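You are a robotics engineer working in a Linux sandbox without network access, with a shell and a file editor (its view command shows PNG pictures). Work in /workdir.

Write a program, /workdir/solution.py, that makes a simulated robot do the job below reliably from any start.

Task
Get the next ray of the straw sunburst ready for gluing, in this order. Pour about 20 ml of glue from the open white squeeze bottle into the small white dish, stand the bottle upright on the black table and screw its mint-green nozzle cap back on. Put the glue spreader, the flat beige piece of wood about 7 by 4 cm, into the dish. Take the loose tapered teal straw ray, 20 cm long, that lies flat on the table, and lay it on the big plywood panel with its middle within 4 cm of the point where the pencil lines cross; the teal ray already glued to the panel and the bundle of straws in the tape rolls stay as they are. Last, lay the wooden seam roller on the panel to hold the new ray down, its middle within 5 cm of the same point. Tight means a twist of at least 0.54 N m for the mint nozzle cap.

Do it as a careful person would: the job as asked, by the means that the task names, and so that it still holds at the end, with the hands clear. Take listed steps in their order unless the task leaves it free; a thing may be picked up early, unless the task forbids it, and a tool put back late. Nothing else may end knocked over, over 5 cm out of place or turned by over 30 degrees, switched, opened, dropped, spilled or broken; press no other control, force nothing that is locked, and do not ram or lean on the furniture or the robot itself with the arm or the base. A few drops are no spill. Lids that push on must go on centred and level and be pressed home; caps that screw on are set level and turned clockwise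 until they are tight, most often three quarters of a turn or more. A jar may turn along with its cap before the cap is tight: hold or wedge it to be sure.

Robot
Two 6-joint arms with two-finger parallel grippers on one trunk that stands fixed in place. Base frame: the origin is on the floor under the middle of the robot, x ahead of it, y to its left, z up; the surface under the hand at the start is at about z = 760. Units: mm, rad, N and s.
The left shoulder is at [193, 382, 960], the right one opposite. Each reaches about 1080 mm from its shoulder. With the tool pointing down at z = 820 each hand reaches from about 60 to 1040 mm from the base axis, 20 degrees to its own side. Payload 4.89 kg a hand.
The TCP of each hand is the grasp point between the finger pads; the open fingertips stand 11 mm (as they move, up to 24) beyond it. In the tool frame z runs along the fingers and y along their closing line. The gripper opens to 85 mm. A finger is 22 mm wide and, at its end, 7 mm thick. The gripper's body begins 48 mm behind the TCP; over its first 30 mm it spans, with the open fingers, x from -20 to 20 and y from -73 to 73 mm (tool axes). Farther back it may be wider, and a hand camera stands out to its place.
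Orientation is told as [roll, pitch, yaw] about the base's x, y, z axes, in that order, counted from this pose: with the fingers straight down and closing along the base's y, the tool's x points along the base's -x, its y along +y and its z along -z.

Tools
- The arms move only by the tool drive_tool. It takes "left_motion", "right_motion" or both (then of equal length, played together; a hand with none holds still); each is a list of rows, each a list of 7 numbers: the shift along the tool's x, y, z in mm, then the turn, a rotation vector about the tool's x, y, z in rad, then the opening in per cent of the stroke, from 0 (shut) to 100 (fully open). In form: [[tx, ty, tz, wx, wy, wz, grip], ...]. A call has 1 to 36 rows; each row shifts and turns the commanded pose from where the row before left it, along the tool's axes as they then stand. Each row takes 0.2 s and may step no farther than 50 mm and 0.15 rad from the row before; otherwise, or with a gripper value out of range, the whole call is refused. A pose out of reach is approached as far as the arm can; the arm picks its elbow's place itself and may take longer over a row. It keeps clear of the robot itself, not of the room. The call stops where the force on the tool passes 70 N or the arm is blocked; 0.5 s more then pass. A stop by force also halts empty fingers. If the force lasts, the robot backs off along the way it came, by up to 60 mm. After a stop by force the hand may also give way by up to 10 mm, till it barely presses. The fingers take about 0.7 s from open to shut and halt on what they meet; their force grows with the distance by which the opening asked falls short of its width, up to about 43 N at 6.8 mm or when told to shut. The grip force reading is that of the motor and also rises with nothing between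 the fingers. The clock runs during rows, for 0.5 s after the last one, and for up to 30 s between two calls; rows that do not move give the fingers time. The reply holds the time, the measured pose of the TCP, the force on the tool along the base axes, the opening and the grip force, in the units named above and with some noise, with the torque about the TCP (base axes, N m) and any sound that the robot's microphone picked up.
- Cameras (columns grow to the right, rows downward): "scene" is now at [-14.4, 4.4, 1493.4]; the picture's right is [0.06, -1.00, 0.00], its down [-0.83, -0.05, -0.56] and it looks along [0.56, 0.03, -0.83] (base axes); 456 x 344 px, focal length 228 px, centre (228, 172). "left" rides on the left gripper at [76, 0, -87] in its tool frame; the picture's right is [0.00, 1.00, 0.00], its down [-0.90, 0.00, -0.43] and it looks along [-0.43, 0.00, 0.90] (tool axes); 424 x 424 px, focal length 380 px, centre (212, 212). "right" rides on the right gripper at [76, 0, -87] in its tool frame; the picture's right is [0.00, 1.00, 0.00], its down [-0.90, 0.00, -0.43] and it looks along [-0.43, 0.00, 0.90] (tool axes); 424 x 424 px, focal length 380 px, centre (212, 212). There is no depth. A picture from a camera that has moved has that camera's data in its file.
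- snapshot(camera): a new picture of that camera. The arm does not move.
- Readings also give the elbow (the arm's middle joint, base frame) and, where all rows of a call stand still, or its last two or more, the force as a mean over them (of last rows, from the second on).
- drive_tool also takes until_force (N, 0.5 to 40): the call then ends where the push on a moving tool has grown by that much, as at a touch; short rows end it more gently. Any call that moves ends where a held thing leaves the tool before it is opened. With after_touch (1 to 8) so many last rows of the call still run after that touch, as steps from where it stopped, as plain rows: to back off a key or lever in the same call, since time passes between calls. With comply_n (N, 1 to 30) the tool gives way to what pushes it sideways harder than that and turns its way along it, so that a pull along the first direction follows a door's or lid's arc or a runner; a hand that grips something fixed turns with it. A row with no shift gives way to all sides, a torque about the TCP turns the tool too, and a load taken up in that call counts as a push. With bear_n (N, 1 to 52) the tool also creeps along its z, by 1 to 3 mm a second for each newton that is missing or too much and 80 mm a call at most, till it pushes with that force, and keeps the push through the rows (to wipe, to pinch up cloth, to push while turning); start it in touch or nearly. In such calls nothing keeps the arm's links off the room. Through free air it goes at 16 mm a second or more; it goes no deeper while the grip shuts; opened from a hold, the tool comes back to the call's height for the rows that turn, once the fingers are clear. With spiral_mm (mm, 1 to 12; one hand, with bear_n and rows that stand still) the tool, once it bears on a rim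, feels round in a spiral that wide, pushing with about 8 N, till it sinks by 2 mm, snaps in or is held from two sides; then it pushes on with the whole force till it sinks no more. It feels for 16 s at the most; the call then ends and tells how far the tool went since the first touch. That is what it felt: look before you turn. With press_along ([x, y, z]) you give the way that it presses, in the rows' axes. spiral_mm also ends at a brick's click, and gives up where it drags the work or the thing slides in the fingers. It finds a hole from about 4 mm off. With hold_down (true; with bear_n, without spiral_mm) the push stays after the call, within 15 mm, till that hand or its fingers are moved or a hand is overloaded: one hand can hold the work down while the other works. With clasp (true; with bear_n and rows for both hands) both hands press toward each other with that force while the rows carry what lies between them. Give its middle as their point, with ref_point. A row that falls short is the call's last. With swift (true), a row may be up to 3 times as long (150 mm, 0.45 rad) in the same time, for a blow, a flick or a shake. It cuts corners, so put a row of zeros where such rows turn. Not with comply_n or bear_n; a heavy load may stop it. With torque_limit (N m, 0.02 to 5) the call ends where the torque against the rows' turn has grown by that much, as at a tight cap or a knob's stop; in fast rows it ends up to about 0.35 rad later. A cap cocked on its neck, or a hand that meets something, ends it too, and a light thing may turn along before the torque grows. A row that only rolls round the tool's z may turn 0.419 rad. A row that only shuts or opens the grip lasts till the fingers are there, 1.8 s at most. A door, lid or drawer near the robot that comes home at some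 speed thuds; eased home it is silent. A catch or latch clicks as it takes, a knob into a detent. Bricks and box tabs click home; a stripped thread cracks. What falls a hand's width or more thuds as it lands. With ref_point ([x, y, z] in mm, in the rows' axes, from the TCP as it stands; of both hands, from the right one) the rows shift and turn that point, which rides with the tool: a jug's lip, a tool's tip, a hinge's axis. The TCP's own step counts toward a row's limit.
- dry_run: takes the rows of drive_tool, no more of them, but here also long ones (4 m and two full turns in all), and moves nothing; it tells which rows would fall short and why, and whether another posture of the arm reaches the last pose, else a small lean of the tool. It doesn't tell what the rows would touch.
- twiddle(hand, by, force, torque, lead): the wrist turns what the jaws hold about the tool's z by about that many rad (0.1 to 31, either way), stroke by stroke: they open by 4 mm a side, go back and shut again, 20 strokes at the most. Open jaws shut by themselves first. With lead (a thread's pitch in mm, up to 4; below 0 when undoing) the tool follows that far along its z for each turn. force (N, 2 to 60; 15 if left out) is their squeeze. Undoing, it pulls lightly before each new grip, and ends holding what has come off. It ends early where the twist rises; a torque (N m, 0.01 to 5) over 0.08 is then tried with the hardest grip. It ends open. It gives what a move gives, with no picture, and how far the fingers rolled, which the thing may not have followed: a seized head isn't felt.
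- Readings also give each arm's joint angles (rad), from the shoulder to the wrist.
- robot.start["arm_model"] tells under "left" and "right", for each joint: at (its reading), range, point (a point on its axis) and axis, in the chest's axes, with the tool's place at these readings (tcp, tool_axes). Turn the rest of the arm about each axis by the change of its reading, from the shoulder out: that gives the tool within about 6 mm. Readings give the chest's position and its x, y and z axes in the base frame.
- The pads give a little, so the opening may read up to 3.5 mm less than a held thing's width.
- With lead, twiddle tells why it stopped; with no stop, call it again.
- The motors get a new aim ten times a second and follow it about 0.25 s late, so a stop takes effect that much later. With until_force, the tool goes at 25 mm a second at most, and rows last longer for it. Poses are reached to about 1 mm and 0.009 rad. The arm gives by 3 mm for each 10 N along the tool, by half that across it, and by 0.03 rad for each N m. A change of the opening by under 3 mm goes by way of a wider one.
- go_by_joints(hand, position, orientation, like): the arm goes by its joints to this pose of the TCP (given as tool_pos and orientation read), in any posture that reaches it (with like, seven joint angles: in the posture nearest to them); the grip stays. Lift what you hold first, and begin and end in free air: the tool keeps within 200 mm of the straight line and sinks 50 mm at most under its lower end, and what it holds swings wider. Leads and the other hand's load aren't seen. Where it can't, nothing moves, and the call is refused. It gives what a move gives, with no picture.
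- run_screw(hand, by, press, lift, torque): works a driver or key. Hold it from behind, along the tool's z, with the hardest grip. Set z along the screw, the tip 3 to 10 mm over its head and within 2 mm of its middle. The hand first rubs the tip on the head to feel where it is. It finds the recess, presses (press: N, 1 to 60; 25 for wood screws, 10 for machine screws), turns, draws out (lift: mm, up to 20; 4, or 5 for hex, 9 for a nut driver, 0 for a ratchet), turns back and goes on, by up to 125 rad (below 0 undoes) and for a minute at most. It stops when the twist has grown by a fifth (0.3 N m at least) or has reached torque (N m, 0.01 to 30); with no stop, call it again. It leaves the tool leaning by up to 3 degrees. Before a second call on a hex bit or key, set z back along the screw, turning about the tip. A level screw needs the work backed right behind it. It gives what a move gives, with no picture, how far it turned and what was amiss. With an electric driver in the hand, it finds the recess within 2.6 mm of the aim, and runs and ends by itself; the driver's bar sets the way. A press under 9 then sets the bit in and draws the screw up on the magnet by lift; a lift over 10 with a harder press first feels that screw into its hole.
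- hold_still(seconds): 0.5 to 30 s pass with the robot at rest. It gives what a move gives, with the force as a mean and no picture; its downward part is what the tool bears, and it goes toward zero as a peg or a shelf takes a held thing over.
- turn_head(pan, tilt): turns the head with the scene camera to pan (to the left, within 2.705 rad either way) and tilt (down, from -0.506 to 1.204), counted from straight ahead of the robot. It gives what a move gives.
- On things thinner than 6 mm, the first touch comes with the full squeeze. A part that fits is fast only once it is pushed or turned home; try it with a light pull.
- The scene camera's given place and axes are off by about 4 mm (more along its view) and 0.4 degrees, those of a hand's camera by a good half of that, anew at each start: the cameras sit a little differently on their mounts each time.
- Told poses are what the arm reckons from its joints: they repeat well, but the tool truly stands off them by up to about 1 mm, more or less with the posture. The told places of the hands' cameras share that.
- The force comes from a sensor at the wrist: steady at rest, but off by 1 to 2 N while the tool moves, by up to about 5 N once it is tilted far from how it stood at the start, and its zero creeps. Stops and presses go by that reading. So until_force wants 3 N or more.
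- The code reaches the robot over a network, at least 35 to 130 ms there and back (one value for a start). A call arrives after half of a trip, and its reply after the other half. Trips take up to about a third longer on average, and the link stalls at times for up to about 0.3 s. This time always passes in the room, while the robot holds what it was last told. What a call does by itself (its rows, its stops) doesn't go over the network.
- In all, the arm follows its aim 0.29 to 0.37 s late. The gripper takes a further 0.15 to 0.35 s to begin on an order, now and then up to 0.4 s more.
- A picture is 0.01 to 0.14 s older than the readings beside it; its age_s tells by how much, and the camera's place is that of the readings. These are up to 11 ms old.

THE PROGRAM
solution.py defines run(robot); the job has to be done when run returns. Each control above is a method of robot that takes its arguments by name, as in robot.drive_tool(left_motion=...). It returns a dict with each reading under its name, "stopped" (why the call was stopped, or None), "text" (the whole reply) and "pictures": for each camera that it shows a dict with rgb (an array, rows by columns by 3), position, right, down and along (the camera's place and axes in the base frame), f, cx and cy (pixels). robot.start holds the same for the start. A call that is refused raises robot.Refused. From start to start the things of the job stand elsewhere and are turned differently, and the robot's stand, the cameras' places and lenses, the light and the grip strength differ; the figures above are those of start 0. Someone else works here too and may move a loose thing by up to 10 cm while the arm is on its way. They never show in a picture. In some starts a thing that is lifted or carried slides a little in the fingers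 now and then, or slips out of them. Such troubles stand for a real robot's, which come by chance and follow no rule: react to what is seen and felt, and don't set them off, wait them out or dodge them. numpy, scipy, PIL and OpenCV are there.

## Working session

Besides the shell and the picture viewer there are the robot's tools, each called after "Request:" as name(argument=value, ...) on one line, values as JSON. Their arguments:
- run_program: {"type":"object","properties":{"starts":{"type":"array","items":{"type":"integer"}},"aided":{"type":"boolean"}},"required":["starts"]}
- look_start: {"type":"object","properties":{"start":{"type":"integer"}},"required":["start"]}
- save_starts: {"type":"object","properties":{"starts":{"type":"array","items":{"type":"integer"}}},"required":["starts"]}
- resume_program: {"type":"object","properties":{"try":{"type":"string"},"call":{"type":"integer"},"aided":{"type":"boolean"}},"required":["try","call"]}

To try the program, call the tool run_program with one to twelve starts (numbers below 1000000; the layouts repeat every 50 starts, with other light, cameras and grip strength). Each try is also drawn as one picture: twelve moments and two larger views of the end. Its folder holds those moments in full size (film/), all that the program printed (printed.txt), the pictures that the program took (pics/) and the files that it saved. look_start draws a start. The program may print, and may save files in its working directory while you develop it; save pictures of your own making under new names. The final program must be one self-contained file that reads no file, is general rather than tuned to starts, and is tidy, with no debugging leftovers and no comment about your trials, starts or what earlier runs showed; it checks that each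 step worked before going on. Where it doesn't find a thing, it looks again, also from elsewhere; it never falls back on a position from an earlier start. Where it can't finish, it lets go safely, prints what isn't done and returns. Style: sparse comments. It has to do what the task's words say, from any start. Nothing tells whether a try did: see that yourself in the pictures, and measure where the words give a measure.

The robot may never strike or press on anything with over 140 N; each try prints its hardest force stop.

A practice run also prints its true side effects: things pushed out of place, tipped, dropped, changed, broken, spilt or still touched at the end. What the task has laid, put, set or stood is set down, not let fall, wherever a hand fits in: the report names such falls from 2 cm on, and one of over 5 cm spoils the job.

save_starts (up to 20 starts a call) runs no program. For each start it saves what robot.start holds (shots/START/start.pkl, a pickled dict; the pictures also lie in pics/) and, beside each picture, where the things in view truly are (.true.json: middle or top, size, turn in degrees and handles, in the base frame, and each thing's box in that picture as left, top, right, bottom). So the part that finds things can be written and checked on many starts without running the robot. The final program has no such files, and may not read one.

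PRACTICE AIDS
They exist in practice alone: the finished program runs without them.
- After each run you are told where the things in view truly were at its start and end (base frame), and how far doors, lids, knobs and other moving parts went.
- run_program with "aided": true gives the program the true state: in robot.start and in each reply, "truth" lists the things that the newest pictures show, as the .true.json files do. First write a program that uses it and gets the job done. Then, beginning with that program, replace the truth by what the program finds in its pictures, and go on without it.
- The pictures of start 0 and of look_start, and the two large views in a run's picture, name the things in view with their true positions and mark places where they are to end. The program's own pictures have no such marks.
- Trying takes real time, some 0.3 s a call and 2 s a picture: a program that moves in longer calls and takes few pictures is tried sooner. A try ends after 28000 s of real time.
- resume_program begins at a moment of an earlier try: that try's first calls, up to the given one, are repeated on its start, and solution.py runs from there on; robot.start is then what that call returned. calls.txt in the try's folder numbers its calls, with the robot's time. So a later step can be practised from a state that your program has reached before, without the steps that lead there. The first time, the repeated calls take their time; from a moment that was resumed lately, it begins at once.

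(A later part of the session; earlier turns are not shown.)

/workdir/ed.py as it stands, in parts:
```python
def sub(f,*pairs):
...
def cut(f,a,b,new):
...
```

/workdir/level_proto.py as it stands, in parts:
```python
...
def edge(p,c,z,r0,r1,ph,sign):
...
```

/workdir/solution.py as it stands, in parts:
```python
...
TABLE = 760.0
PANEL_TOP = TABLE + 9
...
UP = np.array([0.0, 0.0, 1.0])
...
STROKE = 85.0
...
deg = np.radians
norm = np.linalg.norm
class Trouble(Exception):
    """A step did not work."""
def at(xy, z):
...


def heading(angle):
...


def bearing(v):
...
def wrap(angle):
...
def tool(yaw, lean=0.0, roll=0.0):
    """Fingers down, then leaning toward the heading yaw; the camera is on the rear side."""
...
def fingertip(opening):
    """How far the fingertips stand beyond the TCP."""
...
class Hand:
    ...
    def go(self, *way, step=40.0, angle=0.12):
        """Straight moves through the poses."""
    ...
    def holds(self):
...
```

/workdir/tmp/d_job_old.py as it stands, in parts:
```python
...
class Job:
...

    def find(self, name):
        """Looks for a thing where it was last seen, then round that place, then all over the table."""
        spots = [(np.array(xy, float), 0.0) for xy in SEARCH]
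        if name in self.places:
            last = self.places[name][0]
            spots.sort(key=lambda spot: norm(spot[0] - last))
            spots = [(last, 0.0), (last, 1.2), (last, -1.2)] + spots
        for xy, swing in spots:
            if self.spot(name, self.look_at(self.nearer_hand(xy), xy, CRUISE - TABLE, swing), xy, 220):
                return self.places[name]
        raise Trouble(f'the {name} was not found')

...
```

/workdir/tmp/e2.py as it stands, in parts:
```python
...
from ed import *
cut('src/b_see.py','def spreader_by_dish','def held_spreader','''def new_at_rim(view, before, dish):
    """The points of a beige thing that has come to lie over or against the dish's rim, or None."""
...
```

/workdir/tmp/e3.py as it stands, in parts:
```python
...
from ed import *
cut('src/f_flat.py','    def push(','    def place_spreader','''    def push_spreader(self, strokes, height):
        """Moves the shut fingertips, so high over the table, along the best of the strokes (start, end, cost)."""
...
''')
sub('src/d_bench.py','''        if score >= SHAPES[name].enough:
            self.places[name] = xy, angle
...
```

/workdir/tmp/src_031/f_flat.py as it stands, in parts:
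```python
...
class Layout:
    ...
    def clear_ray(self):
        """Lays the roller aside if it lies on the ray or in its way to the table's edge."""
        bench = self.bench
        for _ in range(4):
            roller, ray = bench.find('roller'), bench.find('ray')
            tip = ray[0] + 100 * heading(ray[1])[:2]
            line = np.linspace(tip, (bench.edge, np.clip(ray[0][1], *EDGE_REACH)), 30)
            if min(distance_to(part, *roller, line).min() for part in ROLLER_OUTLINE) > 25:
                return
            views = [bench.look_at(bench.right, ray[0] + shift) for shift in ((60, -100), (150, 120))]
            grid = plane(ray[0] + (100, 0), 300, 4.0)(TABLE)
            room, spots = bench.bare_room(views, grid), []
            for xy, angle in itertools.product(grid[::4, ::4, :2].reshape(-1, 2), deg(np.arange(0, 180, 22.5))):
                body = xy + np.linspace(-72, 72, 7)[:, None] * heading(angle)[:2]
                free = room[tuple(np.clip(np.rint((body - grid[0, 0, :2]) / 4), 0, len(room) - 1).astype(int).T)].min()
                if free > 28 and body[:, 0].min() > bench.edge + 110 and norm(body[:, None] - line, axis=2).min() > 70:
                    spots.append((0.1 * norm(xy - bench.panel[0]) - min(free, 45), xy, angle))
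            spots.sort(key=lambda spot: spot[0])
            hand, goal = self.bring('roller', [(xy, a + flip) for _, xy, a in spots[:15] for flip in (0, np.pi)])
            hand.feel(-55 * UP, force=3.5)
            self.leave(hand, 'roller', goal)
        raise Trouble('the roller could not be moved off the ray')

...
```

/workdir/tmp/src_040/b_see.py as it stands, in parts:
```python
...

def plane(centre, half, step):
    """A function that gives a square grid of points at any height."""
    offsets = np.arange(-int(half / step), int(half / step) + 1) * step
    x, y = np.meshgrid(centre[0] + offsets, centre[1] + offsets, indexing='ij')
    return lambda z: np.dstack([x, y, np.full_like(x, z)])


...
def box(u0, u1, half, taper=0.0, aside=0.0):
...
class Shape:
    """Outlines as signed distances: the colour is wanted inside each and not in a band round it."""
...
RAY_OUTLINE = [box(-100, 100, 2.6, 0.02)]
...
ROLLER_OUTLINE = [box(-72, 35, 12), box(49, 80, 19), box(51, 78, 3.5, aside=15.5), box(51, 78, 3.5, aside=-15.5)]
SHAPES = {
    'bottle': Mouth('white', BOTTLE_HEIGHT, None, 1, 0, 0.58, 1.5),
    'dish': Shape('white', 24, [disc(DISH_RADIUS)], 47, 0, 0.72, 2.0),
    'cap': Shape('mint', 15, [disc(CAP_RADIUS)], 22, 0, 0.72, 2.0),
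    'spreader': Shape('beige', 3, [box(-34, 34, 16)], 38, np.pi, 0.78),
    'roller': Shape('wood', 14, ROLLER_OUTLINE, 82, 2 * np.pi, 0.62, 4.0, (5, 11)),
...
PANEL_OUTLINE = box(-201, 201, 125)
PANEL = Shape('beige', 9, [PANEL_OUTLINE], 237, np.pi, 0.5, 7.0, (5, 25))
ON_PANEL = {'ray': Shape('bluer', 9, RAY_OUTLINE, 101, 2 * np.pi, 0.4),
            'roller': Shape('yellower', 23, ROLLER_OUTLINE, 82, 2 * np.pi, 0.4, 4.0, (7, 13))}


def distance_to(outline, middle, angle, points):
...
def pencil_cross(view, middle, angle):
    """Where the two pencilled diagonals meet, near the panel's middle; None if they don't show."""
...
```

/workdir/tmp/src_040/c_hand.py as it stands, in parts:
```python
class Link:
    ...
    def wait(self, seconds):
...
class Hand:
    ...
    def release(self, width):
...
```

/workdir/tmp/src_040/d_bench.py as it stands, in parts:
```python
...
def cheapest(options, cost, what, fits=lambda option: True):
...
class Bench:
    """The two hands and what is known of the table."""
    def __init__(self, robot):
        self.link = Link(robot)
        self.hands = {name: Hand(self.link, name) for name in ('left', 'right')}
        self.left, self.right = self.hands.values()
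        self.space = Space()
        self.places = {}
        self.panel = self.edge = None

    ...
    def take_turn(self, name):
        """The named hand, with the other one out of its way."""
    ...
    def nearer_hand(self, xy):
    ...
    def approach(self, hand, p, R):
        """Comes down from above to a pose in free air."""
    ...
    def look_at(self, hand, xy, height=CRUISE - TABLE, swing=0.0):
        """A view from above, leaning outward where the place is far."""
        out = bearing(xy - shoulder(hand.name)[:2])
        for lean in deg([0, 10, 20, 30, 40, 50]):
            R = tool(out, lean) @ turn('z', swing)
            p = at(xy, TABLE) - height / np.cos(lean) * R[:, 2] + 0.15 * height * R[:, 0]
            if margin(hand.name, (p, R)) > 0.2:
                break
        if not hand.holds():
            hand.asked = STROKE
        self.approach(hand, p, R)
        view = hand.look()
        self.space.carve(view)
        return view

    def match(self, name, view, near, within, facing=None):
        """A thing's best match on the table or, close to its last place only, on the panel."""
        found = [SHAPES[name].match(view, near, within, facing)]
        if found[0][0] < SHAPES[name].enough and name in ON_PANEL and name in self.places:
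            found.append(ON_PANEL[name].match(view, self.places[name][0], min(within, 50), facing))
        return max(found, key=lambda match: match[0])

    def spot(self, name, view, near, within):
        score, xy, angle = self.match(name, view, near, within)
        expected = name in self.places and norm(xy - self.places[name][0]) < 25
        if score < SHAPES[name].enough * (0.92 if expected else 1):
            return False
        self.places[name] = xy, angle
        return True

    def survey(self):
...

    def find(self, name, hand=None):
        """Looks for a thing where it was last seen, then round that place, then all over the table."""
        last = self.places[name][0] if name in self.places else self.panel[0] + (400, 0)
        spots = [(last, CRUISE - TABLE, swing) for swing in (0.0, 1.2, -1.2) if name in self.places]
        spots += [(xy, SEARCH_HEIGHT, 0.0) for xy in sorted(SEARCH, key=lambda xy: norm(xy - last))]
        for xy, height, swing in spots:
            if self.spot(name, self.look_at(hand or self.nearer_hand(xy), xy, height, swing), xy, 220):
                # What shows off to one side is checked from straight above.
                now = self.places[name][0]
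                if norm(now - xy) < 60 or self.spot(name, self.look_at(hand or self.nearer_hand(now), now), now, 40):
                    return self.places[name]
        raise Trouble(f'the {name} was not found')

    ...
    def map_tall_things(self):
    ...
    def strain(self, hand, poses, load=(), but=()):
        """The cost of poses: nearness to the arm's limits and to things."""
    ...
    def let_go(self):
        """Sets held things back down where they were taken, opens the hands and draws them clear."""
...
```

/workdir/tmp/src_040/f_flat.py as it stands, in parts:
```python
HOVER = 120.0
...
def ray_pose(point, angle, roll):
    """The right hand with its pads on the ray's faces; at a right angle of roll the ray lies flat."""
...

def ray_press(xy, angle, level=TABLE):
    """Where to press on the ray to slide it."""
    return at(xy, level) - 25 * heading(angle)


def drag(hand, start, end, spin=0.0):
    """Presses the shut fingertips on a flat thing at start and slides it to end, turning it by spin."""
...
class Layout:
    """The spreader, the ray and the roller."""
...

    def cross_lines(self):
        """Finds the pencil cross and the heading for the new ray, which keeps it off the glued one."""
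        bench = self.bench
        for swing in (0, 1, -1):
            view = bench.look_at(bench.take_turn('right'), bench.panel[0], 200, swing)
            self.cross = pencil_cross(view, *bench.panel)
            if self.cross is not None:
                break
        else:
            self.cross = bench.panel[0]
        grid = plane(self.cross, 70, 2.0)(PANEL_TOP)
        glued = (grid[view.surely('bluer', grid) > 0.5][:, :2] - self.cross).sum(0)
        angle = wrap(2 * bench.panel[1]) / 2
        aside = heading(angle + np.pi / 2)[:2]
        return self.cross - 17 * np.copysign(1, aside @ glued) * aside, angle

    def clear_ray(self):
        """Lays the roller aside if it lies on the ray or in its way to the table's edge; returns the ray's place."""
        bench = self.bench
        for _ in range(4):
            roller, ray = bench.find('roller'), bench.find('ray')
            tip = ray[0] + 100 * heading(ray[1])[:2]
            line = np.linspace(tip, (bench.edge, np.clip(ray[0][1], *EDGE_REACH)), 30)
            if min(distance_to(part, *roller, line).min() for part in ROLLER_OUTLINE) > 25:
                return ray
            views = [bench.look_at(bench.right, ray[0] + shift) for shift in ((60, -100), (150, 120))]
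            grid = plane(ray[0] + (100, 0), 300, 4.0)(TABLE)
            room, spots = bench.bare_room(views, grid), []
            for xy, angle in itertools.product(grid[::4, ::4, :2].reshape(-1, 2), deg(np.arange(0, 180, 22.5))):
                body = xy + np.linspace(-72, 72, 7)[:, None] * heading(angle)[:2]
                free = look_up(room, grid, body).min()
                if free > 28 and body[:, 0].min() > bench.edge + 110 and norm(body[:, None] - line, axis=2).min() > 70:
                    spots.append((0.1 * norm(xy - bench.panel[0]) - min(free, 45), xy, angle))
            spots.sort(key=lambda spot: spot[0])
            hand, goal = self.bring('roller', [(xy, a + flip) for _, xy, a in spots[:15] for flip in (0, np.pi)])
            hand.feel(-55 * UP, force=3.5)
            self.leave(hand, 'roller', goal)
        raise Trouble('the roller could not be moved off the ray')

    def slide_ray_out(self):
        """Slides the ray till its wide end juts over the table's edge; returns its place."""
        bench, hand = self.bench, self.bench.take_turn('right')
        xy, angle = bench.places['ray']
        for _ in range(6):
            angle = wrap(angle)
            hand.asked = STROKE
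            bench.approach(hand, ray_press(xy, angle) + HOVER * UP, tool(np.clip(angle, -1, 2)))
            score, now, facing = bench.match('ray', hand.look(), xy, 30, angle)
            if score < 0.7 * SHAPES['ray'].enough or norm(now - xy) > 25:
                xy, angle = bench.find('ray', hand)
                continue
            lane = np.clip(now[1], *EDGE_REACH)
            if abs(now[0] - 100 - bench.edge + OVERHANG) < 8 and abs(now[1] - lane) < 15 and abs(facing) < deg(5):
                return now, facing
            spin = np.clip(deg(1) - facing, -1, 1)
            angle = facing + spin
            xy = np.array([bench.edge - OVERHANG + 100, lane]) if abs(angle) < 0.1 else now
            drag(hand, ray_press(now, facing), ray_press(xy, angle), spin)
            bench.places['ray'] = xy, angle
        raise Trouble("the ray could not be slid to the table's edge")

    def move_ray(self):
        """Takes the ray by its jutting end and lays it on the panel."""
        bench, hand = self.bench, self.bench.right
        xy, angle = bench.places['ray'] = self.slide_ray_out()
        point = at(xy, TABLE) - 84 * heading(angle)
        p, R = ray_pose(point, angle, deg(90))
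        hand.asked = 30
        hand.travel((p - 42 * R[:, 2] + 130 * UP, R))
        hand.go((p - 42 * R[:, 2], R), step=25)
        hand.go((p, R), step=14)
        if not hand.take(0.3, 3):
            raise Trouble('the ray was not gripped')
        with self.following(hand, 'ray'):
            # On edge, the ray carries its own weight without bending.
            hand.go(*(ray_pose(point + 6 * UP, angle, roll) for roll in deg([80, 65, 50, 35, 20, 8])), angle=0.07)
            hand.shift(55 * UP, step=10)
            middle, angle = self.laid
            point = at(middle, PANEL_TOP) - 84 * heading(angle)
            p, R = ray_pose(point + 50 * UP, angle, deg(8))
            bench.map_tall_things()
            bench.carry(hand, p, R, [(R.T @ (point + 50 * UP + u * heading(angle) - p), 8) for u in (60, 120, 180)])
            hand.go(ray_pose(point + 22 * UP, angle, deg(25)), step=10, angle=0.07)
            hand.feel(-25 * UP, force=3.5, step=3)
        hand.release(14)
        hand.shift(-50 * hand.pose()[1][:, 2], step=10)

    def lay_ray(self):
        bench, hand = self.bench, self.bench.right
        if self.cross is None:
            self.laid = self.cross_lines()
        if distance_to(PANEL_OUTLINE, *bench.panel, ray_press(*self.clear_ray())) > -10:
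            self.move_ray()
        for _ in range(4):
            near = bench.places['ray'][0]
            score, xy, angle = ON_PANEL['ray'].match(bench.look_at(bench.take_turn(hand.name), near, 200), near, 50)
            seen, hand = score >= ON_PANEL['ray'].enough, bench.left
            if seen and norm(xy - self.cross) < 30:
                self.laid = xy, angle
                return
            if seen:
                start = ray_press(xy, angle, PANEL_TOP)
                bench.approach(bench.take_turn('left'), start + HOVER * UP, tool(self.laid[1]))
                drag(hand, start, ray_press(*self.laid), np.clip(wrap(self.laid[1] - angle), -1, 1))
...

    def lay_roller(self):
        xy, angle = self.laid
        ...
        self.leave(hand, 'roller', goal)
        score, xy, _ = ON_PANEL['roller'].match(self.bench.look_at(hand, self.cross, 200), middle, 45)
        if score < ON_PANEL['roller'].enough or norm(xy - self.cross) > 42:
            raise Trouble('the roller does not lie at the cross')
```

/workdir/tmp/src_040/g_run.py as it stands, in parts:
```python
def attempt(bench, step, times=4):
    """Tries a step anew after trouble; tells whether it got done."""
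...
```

```bash
cd /workdir; cat ed.py; grep -n "ON_PANEL\|\.find(" src/*.py dev.py | cut -c1-170
python3 - <<'E'
from ed import *
sub('src/b_see.py','''def plane(centre, half, step):''','''class Dimmed:
    """A view in which what lies inside an outline counts half for a shape and not against it."""

    def __init__(self, view, outline, place):
        self.view, self.outside = view, lambda points: distance_to(outline, *place, points) > 0

    def surely(self, colour, points):
        return self.view.surely(colour, points) * (1 + self.outside(points).astype(np.float32)) / 2

    def maybe(self, colour, points):
        return self.view.maybe(colour, points) * self.outside(points)


def plane(centre, half, step):''',
'''ON_PANEL = {'ray': Shape('bluer', 9, RAY_OUTLINE, 101, 2 * np.pi, 0.4),
            'roller': Shape('yellower', 23, ROLLER_OUTLINE, 82, 2 * np.pi, 0.4, 4.0, (7, 13))}
''','''GLUED_OUTLINE = box(-3, 260, 6, -0.035)  # from the cross outward
RAY_ON_PANEL = Shape('bluer', 9, RAY_OUTLINE, 101, 2 * np.pi, 0.66, strict=2)
ROLLER_ON_PANEL = Shape('yellower', 23, ROLLER_OUTLINE, 82, 2 * np.pi, 0.4, 4.0, (7, 13))
''')
sub('src/d_bench.py','self.panel = self.edge = None','self.panel = self.edge = self.glued = None',
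'''    def find(self, name, hand=None):''','''    def find(self, name):''',
'self.look_at(hand or self.nearer_hand(xy), xy, height, swing)','self.look_at(self.nearer_hand(xy), xy, height, swing)',
'self.look_at(hand or self.nearer_hand(now), now)','self.look_at(self.nearer_hand(now), now)')
cut('src/d_bench.py','    def match(self, name','    def spot(self','''    def on_panel(self, xy, angle, offsets, inset):
        """Those points along a line that lie so far inside the panel."""
        points = at(xy, PANEL_TOP) + np.outer(offsets, heading(angle))
        return points[distance_to(PANEL_OUTLINE, *self.panel, points) < -inset]

    def match(self, name, view, near, within, facing=None):
        """A thing's best match on the table or, failing that, on the panel."""
        found = [SHAPES[name].match(view, near, within, facing)]
        if found[0][0] < SHAPES[name].enough and name in self.places:
            if name == 'roller':
                found.append(ROLLER_ON_PANEL.match(view, self.places[name][0], min(within, 50), facing))
            elif name == 'ray' and self.glued is not None:
                score, xy, angle = RAY_ON_PANEL.match(Dimmed(view, GLUED_OUTLINE, self.glued), near, within, facing)
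                if score >= RAY_ON_PANEL.enough and len(self.on_panel(xy, angle, range(-100, 101, 20), -15)):
                    found.append((score, xy, angle))
        return max(found, key=lambda match: match[0])

''')
cut('src/f_flat.py','    def cross_lines(self):','    def clear_ray(self):','''    def find_cross(self):
        """Finds the pencil cross, the glued ray and a place for the new ray beside it."""
        bench = self.bench
        for swing in (0, 1, -1):
            view = bench.look_at(bench.nearer_hand(bench.panel[0]), bench.panel[0], 200, swing)
            cross = pencil_cross(view, *bench.panel)
            if cross is not None:
                break
        else:
            cross = bench.panel[0]
        grid = plane(cross, 70, 2.0)(PANEL_TOP)
        glued = (grid[view.surely('bluer', grid) > 0.5][:, :2] - cross).sum(0)
        angle = wrap(2 * bench.panel[1]) / 2
        aside = heading(angle + np.pi / 2)[:2]
        self.cross, bench.glued = cross, (cross, bearing(glued))
        self.laid = cross - 17 * np.copysign(1, aside @ glued) * aside, angle

''')
sub('src/f_flat.py',
'''        """Lays the roller aside if it lies on the ray or in its way to the table's edge; returns the ray's place."""''',
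'''        """Lays the roller aside if it lies on the ray or in its way to the table's edge."""''',
'''> 25:
                return ray
''','''> 25:
                return
''',
'''def ray_press(xy, angle, level=TABLE):
    """Where to press on the ray to slide it."""
    return at(xy, level) - 25 * heading(angle)
''','''def ray_press(xy, angle):
    """Where to press on the ray to slide it over the table."""
    return at(xy, TABLE) - 25 * heading(angle)
''',
'''        bench, hand = self.bench, self.bench.take_turn('right')
        xy, angle = bench.places['ray']
        for _ in range(6):
            angle = wrap(angle)
            hand.asked = STROKE
''','''        bench, hand = self.bench, self.bench.right
        xy, angle = bench.places['ray']
        for _ in range(6):
            angle = wrap(angle)
            bench.take_turn('right').asked = STROKE
''',
"bench.find('ray', hand)","bench.find('ray')",
'''            hand.go(ray_pose(point + 22 * UP, angle, deg(25)), step=10, angle=0.07)
''','''            if not hand.holds():
                raise Trouble('the ray slipped out')
            hand.go(ray_pose(point + 22 * UP, angle, deg(25)), step=10, angle=0.07)
''',
"ON_PANEL['roller'].match(","ROLLER_ON_PANEL.match(",
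"ON_PANEL['roller'].enough","ROLLER_ON_PANEL.enough")
cut('src/f_flat.py','    def lay_ray(self):','    def lay_roller(self):','''    def slide_ray_home(self, xy, angle, start):
        """Presses on the ray at start and slides it to the cross without running it against the glued one."""
        bench = self.bench
        offset = (start[:2] - xy) @ heading(angle)[:2]

        def end(middle, spin):
            return at(middle, PANEL_TOP) + offset * heading(angle + spin)

        def rubbing(option):
            swept = np.array([start + t * (end(*option) - start)
                              + np.outer(np.arange(-100, 101, 5) - offset, heading(angle + t * option[1]))
                              for t in np.linspace(0, 1, 40)])
            return (distance_to(GLUED_OUTLINE, *bench.glued, swept) < 3).sum() + 10 * abs(option[1])

        middles = [self.cross + 18 * heading(a)[:2] for a in deg(np.arange(0, 360, 30))]
        middle, spin = cheapest(list(itertools.product(middles, deg(np.arange(-60, 61, 15)))), rubbing, 'slide it')
        bench.map_tall_things()
        way = [(start + fingertip(0) * UP, angle), (end(middle, spin) + fingertip(0) * UP, angle + spin)]
        hand, flip = cheapest(list(itertools.product(bench.hands.values(), (0, np.pi))), lambda option: bench.strain(
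            option[0], [(p, tool(yaw + option[1])) for p, yaw in way]), 'press on the ray')
        bench.take_turn(hand.name).asked = 0
        bench.approach(hand, start + HOVER * UP, tool(angle + flip))
        drag(hand, start, end(middle, spin), spin)
        bench.places['ray'] = middle, angle + spin

    def lay_ray(self):
        bench = self.bench
        if self.cross is None:
            self.find_cross()
        for _ in range(6):
            xy, angle = bench.find('ray')
            if norm(xy - self.cross) < 32:
                self.laid = xy, angle
                return
            presses = bench.on_panel(xy, angle, sorted(range(-85, 60, 10), key=lambda u: abs(u + 25)), 12)
            if len(presses):
                self.slide_ray_home(xy, angle, presses[0])
            else:
                self.clear_ray()
                self.move_ray()
        raise Trouble('the ray does not lie at the cross')

''')
E
./mk.sh; python3 -m pyflakes solution.py 2>&1 | head; awk 'length>120' solution.py; grep -n "ray = \|roller, ray" src/f_flat.py; cat which.py; cat t9.py | head -60
```

```text
def sub(f,*pairs):
    s=open(f).read()
    for a,b in zip(pairs[::2],pairs[1::2]):
        assert a in s,(f,a)
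        s=s.replace(a,b)
    open(f,'w').write(s)
def cut(f,a,b,new):
    s=open(f).read();i=s.index(a);j=s.index(b,i) if b else len(s);open(f,'w').write(s[:i]+new+s[j:])
src/b_see.py:169:ON_PANEL = {'ray': Shape('bluer', 9, RAY_OUTLINE, 101, 2 * np.pi, 0.4),
src/d_bench.py:73:        if found[0][0] < SHAPES[name].enough and name in ON_PANEL and name in self.places:
src/d_bench.py:74:            found.append(ON_PANEL[name].match(view, self.places[name][0], min(within, 50), facing))
src/e_glue.py:74:            xy = bench.find('bottle')[0]
src/e_glue.py:122:            bench.find('dish')
src/e_glue.py:228:            xy = (bench.find('bottle') if attempt else bench.places['bottle'])[0]
src/e_glue.py:254:            xy = (bench.find('cap', hand) if attempt or 'cap' not in bench.places else bench.places['cap'])[0]
src/f_flat.py:82:            xy, angle = bench.find(name)
src/f_flat.py:188:        dish = bench.find('dish')[0]
src/f_flat.py:222:            roller, ray = bench.find('roller'), bench.find('ray')
src/f_flat.py:251:                xy, angle = bench.find('ray', hand)
src/f_flat.py:297:            score, xy, angle = ON_PANEL['ray'].match(bench.look_at(bench.take_turn(hand.name), near, 200), near, 50)
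src/f_flat.py:298:            seen, hand = score >= ON_PANEL['ray'].enough, bench.left
src/f_flat.py:316:        score, xy, _ = ON_PANEL['roller'].match(self.bench.look_at(hand, self.cross, 200), middle, 45)
src/f_flat.py:317:        if score < ON_PANEL['roller'].enough or norm(xy - self.cross) > 42:
dev.py:9:    if 'short' in r.get('text','') or 'blocked' in r.get('text',''): print('   [%d] SHORT %s'%(self.n,r['text'][max(r['text'].find('short')-60,0):][:220].replace
python3.13: No module named pyflakes
223:            roller, ray = bench.find('roller'), bench.find('ray')

_W={'(301, 775, 1123)': 0, '(362, 536, 1117)': 1, '(422, 588, 1040)': 2, '(474, 497, 1059)': 3, '(554, 526, 1069)': 4, '(376, 527, 1136)': 5, '(458, 484, 1061)': 6, '(410, 558, 1058)': 7, '(332, 511, 1095)': 8, '(517, 558, 1091)': 9, '(446, 476, 1145)': 10, '(374, 484, 1051)': 11, '(426, 487, 1060)': 12, '(150, 782, 1093)': 13, '(533, 571, 1081)': 14, '(416, 494, 1047)': 15, '(477, 419, 1076)': 16, '(348, 499, 1044)': 17, '(380, 578, 1075)': 18, '(470, 532, 1108)': 19, '(292, 766, 1045)': 20, '(541, 506, 1117)': 21, '(450, 386, 1039)': 22, '(416, 495, 1068)': 23, '(593, 508, 1132)': 24, '(504, 438, 1146)': 25, '(586, 507, 1066)': 26, '(148, 792, 1116)': 27, '(357, 542, 1145)': 28, '(422, 490, 1060)': 29, '(400, 446, 1107)': 30, '(542, 573, 1079)': 31, '(454, 454, 1122)': 32, '(477, 528, 1046)': 33, '(492, 530, 1088)': 34, '(450, 544, 1081)': 35, '(485, 535, 1050)': 36, '(460, 500, 1146)': 37, '(534, 567, 1102)': 38, '(539, 463, 1041)': 39, '(522, 510, 1055)': 40, '(451, 473, 1146)': 41, '(459, 502, 1129)': 42, '(460, 513, 1147)': 43, '(410, 500, 1065)': 44, '(484, 641, 1053)': 45, '(443, 498, 1039)': 46, '(455, 474, 1104)': 47, '(434, 494, 1130)': 48, '(516, 589, 1102)': 49}
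def which(robot):
    p=np.array(robot.start["left_tool_pos"]);return min(_W.items(),key=lambda kv:norm(np.array(eval(kv[0]))-p))[1]


_PLANS={0:dict(spreader=[(66,90),(58,30),(0,0)]),
        1:dict(spreader=[(55,45),(75,0)]),
        2:dict(spreader=[(75,45),(52,0)]),
        3:dict(spreader=[(46,20),(100,80)])}
_fol=Layout.following
def _f2(self,hand,name):
    self.bench.now=name;return _fol(self,hand,name)
Layout.following=_f2
_carry=Bench.carry
def _c2(self,hand,p1,R1,load,but=()):
    name=getattr(self,'now',None);todo=self.plan.get(name)
    if not todo: return _carry(self,hand,p1,R1,load,but)
    k=todo.pop(0);p0,R0=hand.pose()
    out=bearing(p0-p1);yaw=bearing(-R0[:,0]);spin=wrap(2*(out+deg(k[1])-yaw))/2
    _carry(self,hand,p1+k[0]*heading(out),turn('z',spin)@R0,load,but)
    hand.release(hand.opening()+7);hand.link.wait(1)
    raise Trouble('TEST %s let fall at %s'%(name,k))
Bench.carry=_c2
_sbd=new_at_rim
def new_at_rim(v,b,d):
    r=_sbd(v,b,d);print('   by dish',None if r is None else (len(r),r.mean(0),norm(r-d,axis=1).max().round()));return r
def _run(robot):
    b=Bench(robot);l=Layout(b);b.plan=_PLANS[which(robot)%4]
    for s in (b.survey,b.feel_edge,l.place_spreader):
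        print('done' if attempt(b,s,5) else 'NOT done',s.__name__)
        for n in('spreader','dish'):
            t=b.link.T.get(n)
            if t and 'spr' in s.__name__: print('  done truth',n,t['centre'],t.get('tilt'))
```

```bash
cd /workdir; cat src/e_glue.py
```

```text
WANTED_ML = 20.0
GAUGE_BIAS_ML = 1.5  # the wall's shadow hides the edge of a low pool
TIGHT, TIGHT_ENOUGH = 0.78, 0.6
BELLY = 42.0
BOTTLE_GRIP = tool(0, deg(62)) @ turn('z', np.pi)
BOTTLE_LOAD = [(BOTTLE_GRIP.T @ (2, 0, z - BELLY), r) for z, r in ((20, 30), (70, 30), (130, 18))]
STEADYING_WAYS = deg(np.arange(-60, 120, 5))
CAP_GRIP = 26.0
CAP_SEATED, CAP_HOME = 138.0, 131.5  # its lower rim over the table: on the thread's start, and screwed down


def bottle_pose(foot, axes):
    """The left hand's pose for a bottle with that foot and those axes."""
    return foot + axes @ (-2, 0, BELLY), axes @ BOTTLE_GRIP


def side_ways(xy, side):
    """Headings for the left hand's side grip; its last joint cannot pass from one side to the other."""
    return list(bearing(xy - shoulder('left')[:2]) - side * deg(np.arange(30, 110 if side > 0 else 70, 5)))


def side_way(xy, way):
    """The left hand's poses from above the bottle's mouth down to its belly."""
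    p, R = bottle_pose(at(xy, TABLE), turn('z', way))
    back = p - 40 * heading(way)
    return [(back + 135 * UP, R), (back + 22 * UP, R), (p, R)]


def pour_pose(dish, way, tilt):
    """The bottle tilted toward the heading way, with its lip over the dish."""
    axes = turn('z', way) @ turn('y', tilt)
    height, radius = BOTTLE.T
    sag = np.max((BOTTLE_HEIGHT - height) * np.cos(tilt) + (radius - NECK_RADIUS) * np.sin(tilt))
    lip = at(dish, TABLE + DISH_HEIGHT + 15 + 25 * np.cos(tilt) ** 2 + sag) - 8 * heading(way)
    return bottle_pose(lip - axes @ (NECK_RADIUS, 0, BOTTLE_HEIGHT), axes)


def watch_pose(xy, way, distance, roll):
    """A hand's pose whose camera looks at the far wall of a dish."""
    R = tool(way, deg(25))
    along = R @ (-0.43, 0, 0.903)
    R = Rotation.from_rotvec(roll * along).as_matrix() @ R
    return at(xy, TABLE + 30) - distance * along - R @ CAMERA_AT, R


def steadying_way(xy, way):
    """The right hand's poses from above and behind the bottle to its belly."""
    R = tool(way, deg(55))
    p = at(xy, TABLE + 40) - 6 * R[:, 2]
    return [(p - 110 * heading(way) + 120 * UP, R), (p - 70 * heading(way) + 15 * UP, R), (p, R)]


class Glue:
    """Pouring from the bottle, standing it and capping it."""

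    def __init__(self, bench):
        self.bench, self.link, self.left, self.right = bench, bench.link, bench.left, bench.right
        self.ml_goal = None

    def side_cost(self, xy, way):
        return self.bench.strain(self.left, side_way(xy, way), but=['bottle'])

    def check_grip(self):
        """The held bottle's mouth comes into the hand's picture only once it has slid down."""
        if edge_across(self.left.look()) > 0.04:
            raise Trouble('the bottle slid in the fingers')

    def take_bottle(self):
        """Takes it in the pouring grip; where there is no room for that, moves it to a free place first."""
        bench, hand, blocked = self.bench, self.left, []
        for _ in range(6):
            xy = bench.find('bottle')[0]
            bench.take_turn('left')
            bench.map_tall_things()
            pouring = side_ways(xy, 1)
            way = cheapest(pouring + side_ways(xy, -1), lambda way: 30 * (way not in pouring) + self.side_cost(xy, way)
                           + 200 * any(abs(way - other) < 0.3 for other in blocked),
                           'reach the bottle', lambda way: hand.reaches(side_way(xy, way)))
            spots = None if way in pouring else self.roomier_spots(xy)
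            bench.approach(hand, *side_way(xy, way)[0])
            if not bench.spot('bottle', hand.look(), xy, 40) or norm(bench.places['bottle'][0] - xy) > 14:
                continue
            poses = side_way((bench.places['bottle'][0] + xy) / 2, way)
            if hand.drive(hand.steps(poses, 6, 0.1), until_force=8):
                blocked.append(way)
            elif hand.take(64, 75):
                hand.shift(30 * UP, step=10)
                self.check_grip()
                if spots is None:
                    return
                if not any(self.set_bottle(spot, -1) for spot in spots):
                    break
                continue
            hand.release(STROKE)
            hand.go(poses[0], step=18)
        raise Trouble('the bottle could not be gripped for pouring')

    def watch(self):
        """Sets the right camera on the dish; returns the dish's middle and content."""
        bench = self.bench
        options = list(itertools.product(deg([75, 60, 90]), (320, 370, 430, 500), deg(np.arange(-180, 180, 30))))
        for _ in range(5):
            xy = bench.places['dish'][0]
            option = cheapest(options, lambda option: 0.15 * option[1] + 30 * abs(option[0] - deg(75))
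                              + bench.strain(self.right, [watch_pose(xy, *option)]), 'see the dish')
            self.right.asked = STROKE
            bench.approach(self.right, *watch_pose(xy, *option))
            view = self.right.look()
            middle, ml = glue_in_dish(view, xy)
            if ml is not None:
                bench.places['dish'] = middle, 0.0
                return middle, ml
            if not bench.spot('dish', view, xy, 150) or norm(bench.places['dish'][0] - xy) < 10:
                options = [other for other in options if other[0] != option[0]] or options
        raise Trouble('the level in the dish could not be seen')

    def pour(self):
        bench, hand = self.bench, self.left
        if self.ml_goal is None:
            bench.find('dish')
        self.take_bottle()
        for _ in range(6):
            dish, ml = self.watch()
            self.ml_goal = self.ml_goal or ml + WANTED_ML + GAUGE_BIAS_ML
            if ml > self.ml_goal - 2:
                return self.stand_bottle()
            way = cheapest(deg(np.arange(-70, 30, 5)), lambda way: 20 * abs(way + deg(25)) + bench.strain(
                hand, [pour_pose(dish, way, tilt) for tilt in deg(np.arange(0, 101, 10))],
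                BOTTLE_LOAD, ['bottle', 'dish']), 'pour')
            bench.carry(hand, *pour_pose(dish, way, 0), BOTTLE_LOAD, ['bottle', 'dish'])
            self.check_grip()
            tilting = [pour_pose(dish, way, tilt) for tilt in deg(np.arange(0, 71, 10))]
            hand.go(*tilting, step=25, angle=0.09)
            try:
                enough = self.dose(dish, way)
            finally:
                hand.go(*tilting[::-1], step=25, angle=0.09)
            if enough:
                return self.stand_bottle()
        raise Trouble('the dish did not stay in its place')

    def dose(self, dish, way):
        """Tilts on in small steps till enough has run out; False if the dish is gone from its place."""
        hand, tilt = self.left, deg(80)

        def missing():
            for _ in range(2):
                middle, ml = glue_in_dish(self.right.look(), dish)
                if ml is not None and norm(middle - dish) < 6:
                    return self.ml_goal - ml
            return None

        for _ in range(6):
            self.check_grip()
            lack = [missing()]
            if lack[0] is None or lack[0] < 2:
                return lack[0] is not None
            while lack[-1] is not None and lack[-1] > 1 and tilt < deg(120):
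                if len(lack) < 4 or lack[-4] - lack[-1] < (2.5 if lack[-1] > 7 else 1.2):
                    tilt += deg(0.4)
                hand.go(pour_pose(dish, way, tilt), step=15, angle=0.06)
                lack.append(missing())
            hand.go(pour_pose(dish, way, tilt - deg(14)), step=25, angle=0.13)
            self.link.wait(7)
            tilt -= deg(0.8)
        raise Trouble('too little glue came out')

    def free_spots(self, hand, middle, depth):
        """The roomiest places for the bottle in a strip along the table's edge."""
        grid = plane(middle, 200, 4.0)(TABLE)
        room = self.bench.bare_room([self.bench.look_at(hand, middle)], grid)
        room *= (room > 40) & (abs(grid[..., 0] - middle[0]) < depth)
        return grid[(room > 0) & (room == ndimage.maximum_filter(room, 11))][:, :2]

    def roomier_spots(self, start):
        """Places with room for the grips from both sides, the best first."""
        def cost(xy):
            return sum(min(self.side_cost(xy, way) for way in side_ways(xy, side)) for side in (1, -1))

        spots = [xy for y in start[1] - np.array([230, 500])
                 for xy in self.free_spots(self.left, np.array([self.bench.edge + 130, y]), 35)]
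        return sorted(spots, key=cost)

    def stand_bottle(self):
        """Stands it near the front edge, where the other hand can hold it."""
        for y in self.bench.panel[0][1] - np.array([0, 200, 400]):
            spots = self.free_spots(self.right, np.array([self.bench.edge + 48, y]), 6)
            for xy in sorted(spots, key=lambda xy: -xy[1]):
                if min(self.steadying_cost(xy, way) for way in STEADYING_WAYS) < 60 and self.set_bottle(xy, 1):
                    return
        raise Trouble('there is no room to stand the bottle')

    def set_bottle(self, xy, side):
        """Sets it down at xy; False if the hand has no room there."""
        hand = self.bench.take_turn('left')
        cost, way = min((self.side_cost(xy, way), way) for way in side_ways(xy, side))
        poses = side_way(xy, way)
        p, R = poses[-1]
        if cost > 60 or not hand.reaches([(p + 35 * UP, R), (p - 8 * UP, R), *poses[-2::-1]]):
            return False
        self.bench.carry(hand, p + 35 * UP, R, BOTTLE_LOAD, ['bottle'])
        if not hand.feel(-50 * UP, step=3) or hand.pose()[0][2] > p[2] + 6.5:
            raise Trouble('the bottle did not come down on the bare table')
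        self.bench.places['bottle'] = xy, 0.0
        hand.release(STROKE)
        hand.go(*poses[-2::-1], step=18)
        return True

    def steadying_cost(self, xy, way):
        poses = steadying_way(xy, way)
        camera = poses[-1][0] + poses[-1][1] @ CAMERA_AT
        return self.bench.strain(self.right, poses, but=['bottle']) + max(camera[0] + 25 - self.bench.edge, 0) \
            + 20 * abs(way - bearing(xy - shoulder('right')[:2]))

    def cap_yaw(self, xy, roll):
        """The yaw at which the left hand, pointing down over xy, has its last joint at roll."""
        return roll - posture('left', at(xy, TABLE + 160), tool(0))[0][5]

    def see_neck(self, xy):
        return self.bench.places['bottle'][0] if self.bench.spot('bottle', self.left.look(), xy, 40) else None

    def steady_bottle(self):
        """The right hand holds the standing bottle; returns its way there."""
        bench = self.bench
        for attempt in range(5):
            xy = (bench.find('bottle') if attempt else bench.places['bottle'])[0]
            bench.map_tall_things()
            way = cheapest(STEADYING_WAYS, lambda way: self.steadying_cost(xy, way), 'hold the bottle')
            poses = steadying_way(xy, way)
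            bench.take_turn('right').asked = STROKE
            bench.approach(self.right, *poses[0])
            self.right.go(poses[1], step=25)
            bench.approach(self.left, at(xy, TABLE + BOTTLE_HEIGHT + 45), tool(self.cap_yaw(xy, np.pi / 2)))
            now = self.see_neck(xy)
            if now is not None and norm(now - xy) < 12:
                self.right.go(*steadying_way(now, way)[1:], step=15)
                if self.right.take(64, 75):
                    # Views from opposite sides cancel the camera's own error.
                    first = self.see_neck(now)
                    self.left.twist(np.pi, 0.3)
                    second = self.see_neck(now)
                    if first is not None and second is not None:
                        bench.places['bottle'] = (first + second) / 2, 0.0
                        return poses
                self.right.release(STROKE)
            self.right.go(*poses[1::-1], step=25)
        raise Trouble('the bottle could not be held')

    def take_cap(self):
        bench, hand = self.bench, self.left
        for attempt in range(5):
            xy = (bench.find('cap', hand) if attempt or 'cap' not in bench.places else bench.places['cap'])[0]
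            yaw = cheapest(self.cap_yaw(xy, deg(np.arange(150, -60, -15))), lambda yaw: bench.strain(
                hand, [(at(xy, TABLE + CAP_GRIP), tool(yaw - back)) for back in (0, np.pi / 4, np.pi / 2)],
                but=['cap']), 'reach the cap')
            R = tool(yaw - np.pi / 2)
            bench.approach(hand, at(xy, TABLE + 95), R)
            if bench.spot('cap', hand.look(), xy, 40) and norm(bench.places['cap'][0] - xy) < 12:
                p = at((bench.places['cap'][0] + xy) / 2, TABLE + CAP_GRIP)
                hand.asked = 66
                hand.go((p + 20 * UP, R))
                if not hand.feel(-20 * UP):
                    # A first pinch at right angles centres the cap both ways.
                    hand.grip(39)
                    hand.grip(62)
                    hand.go((p, tool(yaw)))
                    if hand.take(38, 46):
                        return
                hand.release(66)
                hand.shift(70 * UP)
        raise Trouble('the cap could not be gripped')

    def screw_on(self):
        bench, hand = self.bench, self.left
        neck, taken_at = bench.places['bottle'][0], hand.taken_at
        grip = taken_at[0][2] - TABLE
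        above = TABLE + BOTTLE_HEIGHT + grip + 25
        hand.go((at(taken_at[0], above), taken_at[1]), step=25)
        bench.carry(hand, at(neck, above), tool(self.cap_yaw(neck, 2.7)), (), ['bottle', 'cap'])
        slack = self.link.wait(0.5)['left_torque'][2]

        def rim():
            return hand.pose()[0][2] - grip - TABLE

        hand.feel(-50 * UP, step=2)
        if rim() > CAP_SEATED + 3:
            hand.drive(np.zeros((3, 6)), bear_n=6, spiral_mm=5)
        if not hand.holds() or rim() > CAP_SEATED + 3:
            hand.shift(25 * UP)
            raise Trouble('the cap did not go over the neck')
        hand.taken_at = None
        for _ in range(5):
            if hand.twist(hand.read('joint angles')[6] + 2.7, 0.12, bear_n=5, torque_limit=0.3):
                break
            hand.grip(52)
            hand.twist(-5.4, 0.4)
            hand.grip(0)
        if rim() > CAP_HOME + 2:
            self.link.call('twiddle', hand='left', by=-4 * np.pi, force=40, lead=-3)
            if hand.take(38, 46) and not hand.feel(30 * UP, force=12):
                hand.taken_at = taken_at
            raise Trouble('the cap did not go down its thread')
        torques = []
        while len(torques) < 15:
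            torques.append(self.link.wait(0.5)['left_torque'][2] - slack)
            if torques[-1] >= TIGHT:
                break
            hand.twist(0.04, 0.02)
        if max(torques) < TIGHT_ENOUGH:
            raise Trouble('the cap did not get tight')

    def cap_bottle(self):
        poses = self.steady_bottle()
        self.take_cap()
        self.screw_on()
        self.left.release(60)
        self.left.shift(80 * UP)
        del self.bench.places['cap']
        self.right.release(STROKE)
        self.right.go(*poses[1::-1], step=20)
```

```bash
cd /workdir; python3 - <<'E'
from ed import *
sub('src/d_bench.py','''    def find(self, name):''','''    def find(self, name, hand=None):''',
'self.look_at(self.nearer_hand(xy), xy, height, swing)','self.look_at(hand or self.nearer_hand(xy), xy, height, swing)',
'self.look_at(self.nearer_hand(now), now)','self.look_at(hand or self.nearer_hand(now), now)')
E
cat > t11.py <<'E'


_DROP=((766,134),-39)
def _run(robot):
    b=Bench(robot);l=Layout(b);h=b.right;h.asked=0
    (x,y),a=_DROP
    h.go(ray_pose(at((x,y),PANEL_TOP+50)+16*heading(deg(a)),deg(a),deg(8)),step=25)
    h.release(8);h.link.wait(1);h.release(30)
    b.let_go();b.survey();b.edge=450.
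    b.places['bottle']=np.array([502.,263.]),0.
    l.find_cross();b.places['ray']=l.laid
    print('done cross',l.cross,np.degrees(b.glued[1]),'dropped',b.link.T['ray']['own_corners'])
    for s in (l.lay_ray,l.lay_roller):
        print('done' if attempt(b,s,2) else 'NOT done',s.__name__,b.link.T['ray']['own_corners'],b.link.readings['time'])
E
./mk.sh dev.py t11.py
```

```text
(no output)
```

Request:
resume_program(try="040_start348", call=245, aided=true)

```text
start 348: the program ran to its end; ended at 867 s after 163 calls; force stops 0; side effects: none; picture: runs/042_start348/film.png
truly, at the start (base frame, mm): white glue bottle middle [609.0, 574.0, 833.0], turned 110.0 degrees; white glue dish middle [720.0, 600.0, 774.0], turned 90.0 degrees; black work table top [760.0, 200.0, 760.0], turned 90.0 degrees; veneer glue spreader middle [836.0, 556.0, 762.0], turned 60.0 degrees; cut teal ray middle [600.0, -130.0, 760.0], its own corners [[700.0, -134.0, 760.0], [500.0, -121.0, 760.0], [500.0, -130.0, 760.0], [700.0, -135.0, 760.0]], 100% lying open; pencilled plywood panel middle [699.0, 199.0, 765.0], turned 135.0 degrees; wooden seam roller middle [780.0, 9.0, 773.0], turned 135.0 degrees; veneer slip middle [584.0, -16.0, 760.0], turned 92.0 degrees; masking tape roll middle [656.0, 440.0, 814.0], turned -70.0 degrees; seam roller wheel middle [738.0, -42.0, 775.0], turned to -1.4 degrees (shut 0.0, open 360.0); mint nozzle cap middle [510.0, 420.0, 786.0], turned 90.0 degrees; red glue brush middle [570.0, 675.0, 764.0], turned 6.0 degrees; straw sliver middle [654.0, 439.0, 787.0], its own corners [[674.0, 406.0, 760.0], [632.0, 468.0, 817.0], [635.0, 470.0, 817.0], [677.0, 408.0, 760.0]], 100% lying open; masking tape roll middle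 [656.0, 439.0, 778.0], turned 160.0 degrees; masking tape roll middle [850.0, -110.0, 886.0], turned 70.0 degrees; straw sliver middle [675.0, 446.0, 761.0], its own corners [[687.0, 424.0, 760.0], [669.0, 470.0, 760.0], [664.0, 468.0, 760.0], [681.0, 422.0, 760.0]], 100% lying open
truly, at the end (base frame, mm): white glue bottle middle [502.0, 263.0, 833.0], turned 63.0 degrees; white glue dish middle [720.0, 600.0, 774.0], turned 90.0 degrees; black work table top [760.0, 200.0, 760.0], turned 90.0 degrees; veneer glue spreader middle [720.0, 600.0, 775.0], turned 0.0 degrees; cut teal ray middle [499.0, -91.0, 761.0], its own corners [[597.0, -95.0, 760.0], [405.0, -72.0, 759.0], [402.0, -80.0, 763.0], [597.0, -96.0, 761.0]], 100% lying open; pencilled plywood panel middle [687.0, 204.0, 765.0], turned 132.0 degrees; wooden seam roller middle [712.0, 179.0, 782.0], turned -45.0 degrees; mint nozzle cap middle [502.0, 263.0, 919.0], turned -3.0 degrees; seam roller wheel middle [754.0, 231.0, 784.0], turned to -2.2 degrees (shut 0.0, open 360.0); white straightedge middle [667.0, 335.0, 773.0], turned 87.0 degrees; masking tape roll middle [656.0, 440.0, 814.0], turned -70.0 degrees; masking tape roll middle [656.0, 439.0, 778.0], turned 160.0 degrees; masking tape roll middle [850.0, -110.0, 886.0], turned 70.0 degrees; long teal straw middle [877.0, -100.0, 884.0], its own corners [[823.0, -92.0, 760.0], [944.0, -117.0, 1001.0], [944.0, -109.0, 1001.0], [823.0, -84.0, 761.0]], 82% lying open; masking tape roll middle [851.0, -108.0, 850.0], turned -30.0 degrees; long teal straw middle [884.0, -113.0, 892.0], its own corners [[814.0, -101.0, 760.0], [972.0, -137.0, 1011.0], [974.0, -129.0, 1011.0], [816.0, -93.0, 760.0]], 93% lying open
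truly, parts that move: seam roller wheel turns from 0 (shut) to 360 (open) degrees: -1.4 at the start, -2.4 to -1.4 on the way, -2.2 at the end; press platen slides from 0 (shut) to 58 (open) mm: 0 at the start, 0 to 0 on the way, 0 at the end; press hand wheel turns from 0 (shut) to 2088 (open) degrees: 0 at the start, 0 to 0 on the way, 0 at the end
done cross [698.29 200.35] -165.65905464847216 dropped [[943.0, 13.0, 760.0], [758.0, 88.0, 770.0], [755.0, 79.0, 769.0], [943.0, 11.0, 760.0]]
Trouble: the ray was not found.
Trouble: the ray was not found.
NOT done lay_ray [[597.0, -95.0, 760.0], [405.0, -72.0, 759.0], [402.0, -80.0, 763.0], [597.0, -96.0, 761.0]] 834.3
done lay_roller [[597.0, -95.0, 760.0], [405.0, -72.0, 759.0], [402.0, -80.0, 763.0], [597.0, -96.0, 761.0]] 866.7
```

```bash
cd /workdir; cut -c1-200 runs/042_start348/log.txt | head -90; ls runs/042_start348/pics/*.png | sed 's/.*\///' | tr '\n' ' '
```

```text
   [2] truth ray [850.  48. 763.] None None off [-75.  81.  72.]
  [2 t447] right.grip [8] -> 8.4 [775.1 129.2 835.1] 8.4
   wait 1 tq -0.01 t 449
  [4 t451] right.grip [30] -> 30.4 [775.1 129.2 835.1] 30.4
  [5 t452] left.grip [85.0] -> 84.9 [ 380.   600.1 1139.3] 84.9
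  [6 t453] right.grip [46.4] -> 46.5 [775.1 129.2 835.1] 46.5
   [7] SHORT n: row 3 (row 3: joint 3 at its end (1 is at the shoulder); short by 7.0 mm and 0.0 rad) right joints allow a turn about the tool's z of: [1.745, -4.189] chest position: [0.1, -0.0, 960.2
   match 0.91 [701. 201.] 45
done cross [698.29 200.35] -165.65905464847216 dropped [[943.0, 13.0, 760.0], [758.0, 88.0, 770.0], [755.0, 79.0, 769.0], [943.0, 11.0, 760.0]]
   match ray 0.74 [860.38  43.4 ] 340
   match ray 0.00 [881.38  77.4 ] 0
   match 0.84 [851.38  46.4 ] 338
   match roller 0.90 [786.07   5.76] 226
   match ray 0.00 [1061.38   22.4 ] 87
   match 0.84 [850.38  46.4 ] 338
   match roller 0.90 [784.74   4.42] 226
   plan move the roller (left (0 0 0) 0) cost 0
   match roller 0.89 [782.07   3.09] 225
  [45 t570] left.feel [] -> True [787.9   9.6 781.6] 41.9
  [47 t573] left.grip [0] -> 25.7 [787.9   9.9 784.7] 25.7
   [48] truth roller [779.   9. 815.] 136.0 1 off [ 9.  1. 12.]
   plan carry it (3.14 0 0) cost 0
   [49] truth roller [911. 156. 815.] -45.0 2 off [-9. -0. 12.]
   [50] truth roller [911. 156. 773.] -45.0 2 off [-9. -0. 12.]
  [50 t586] left.feel [] -> True [902.  155.7 784.9] 25.7
  [51 t587] left.grip [38] -> 38.8 [902.  155.7 784.9] 38.8
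   match roller 0.92 [907.72 163.74] 45
   match ray 0.00 [1063.38   28.4 ] 249
   match 0.96 [850.38  46.4 ] 338
   match ray 0.71 [859.38  44.4 ] -21
  [63 t615] right.feel [] -> True [835.9  53.2 783.8] 0.0
   [64] truth ray [622. -42. 762.] None None off [-17.  -1.  22.]
   [65] truth ray [500. -91. 762.] None None off [-17.  -4.  22.]
   match ray 0.10 [547. -95.] 1
   match 0.39 [547. -95.] -1
   match ray 0.00 [540. -20.] 120
   match 0.72 [545. -95.] 359
   match ray 0.00 [ 643. -142.] 267
   match 0.78 [552. -95.] 359
   match ray 0.00 [ 623. -129.] 191
   match 0.71 [549. -97.] 359
   match ray 0.00 [473.  35.] 319
   match 0.72 [549. -95.] 359
   match ray 0.00 [ 722. -172.] 125
   match 0.61 [547. -98.] 359
   match ray 0.02 [531. -19.] 125
   match 0.62 [560. 179.] 12
   match ray 0.68 [1099. -108.] 176
   match ray 0.28 [1122. -112.] 181
   match 0.00 [1120. -149.] 353
   match ray 0.03 [996. -90.] 322
   match 0.15 [870. -84.] 225
   match ray 0.00 [892. -13.] 341
   match 0.16 [868. 247.] 266
   match ray 0.00 [576. 533.] 11
   match 0.24 [782. 624.] 0
   match ray 0.00 [1082.  541.] 272
   match 0.39 [1055.  650.] 180
   match ray 0.00 [569. 814.] 253
   match 0.39 [501. 891.] 91
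   match ray 0.06 [1004.  903.] 327
   match 0.23 [997. 508.] 349
   match ray 0.04 [783. 994.] 221
   match 0.67 [ 689. 1111.] 300
   match ray 0.23 [1038.  965.] 268
   match 0.16 [1060.  866.] 189
Trouble: the ray was not found.
  [105 t726] left.grip [85.0] -> 85.2 [ 765.5  833.7 1158.5] 85.2
  [107 t732] right.grip [85.0] -> 85.2 [ 350.  -478.  1140.2] 85.2
   match ray 0.58 [1238.  -81.] 0
   match ray 0.18 [1225.  -45.] 181
   match 0.05 [1226. -108.] 284
   match ray 0.46 [1025. -166.] 165
   match 0.12 [951. -86.] 39
   match ray 0.40 [946.  74.] 227
   match 0.23 [1265.   74.] 10
   match ray 0.71 [1105. -108.] 176
   match ray 0.36 [1153.  -80.] 0
   match 0.00 [1127. -153.] 357
   match ray 0.03 [1001.  -79.] 335
   match 0.14 [871. -79.] 223
   match ray 0.00 [1098.  293.] 104
   match 0.16 [868. 248.] 266
   match ray 0.00 [564. -83.] 116
   match 0.72 [547. -95.] 359
   match ray 0.00 [ 728. -285.] 18
   match 0.55 [547. -99.] 358
   match ray 0.00 [872. 535.] 289
   match 0.38 [1057.  650.] 178
   match ray 0.02 [533. -20.] 125
293_right.png 295_right.png 297_left.png 299_left.png 301_left.png 304_left.png 309_left.png 311_left.png 314_right.png 316_right.png 318_right.png 320_right.png 323_right.png 325_right.png 328_left.png 341_left.png 345_right.png 347_right.png 355_right.png 358_right.png 360_right.png 363_right.png 365_right.png 367_right.png 370_left.png 373_right.png 375_right.png 378_right.png 381_left.png 383_left.png 385_left.png 387_left.png 389_left.png 392_left.png 394_left.png 399_right.png 401_right.png 403_right.png 405_right.png 407_right.png 410_right.png 412_right.png 415_left.png 418_right.png 420_right.png 423_left.png 426_left.png 428_left.png 430_left.png 432_left.png 434_left.png 436_left.png 441_left.png 443_left.png 456_left.png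 
```

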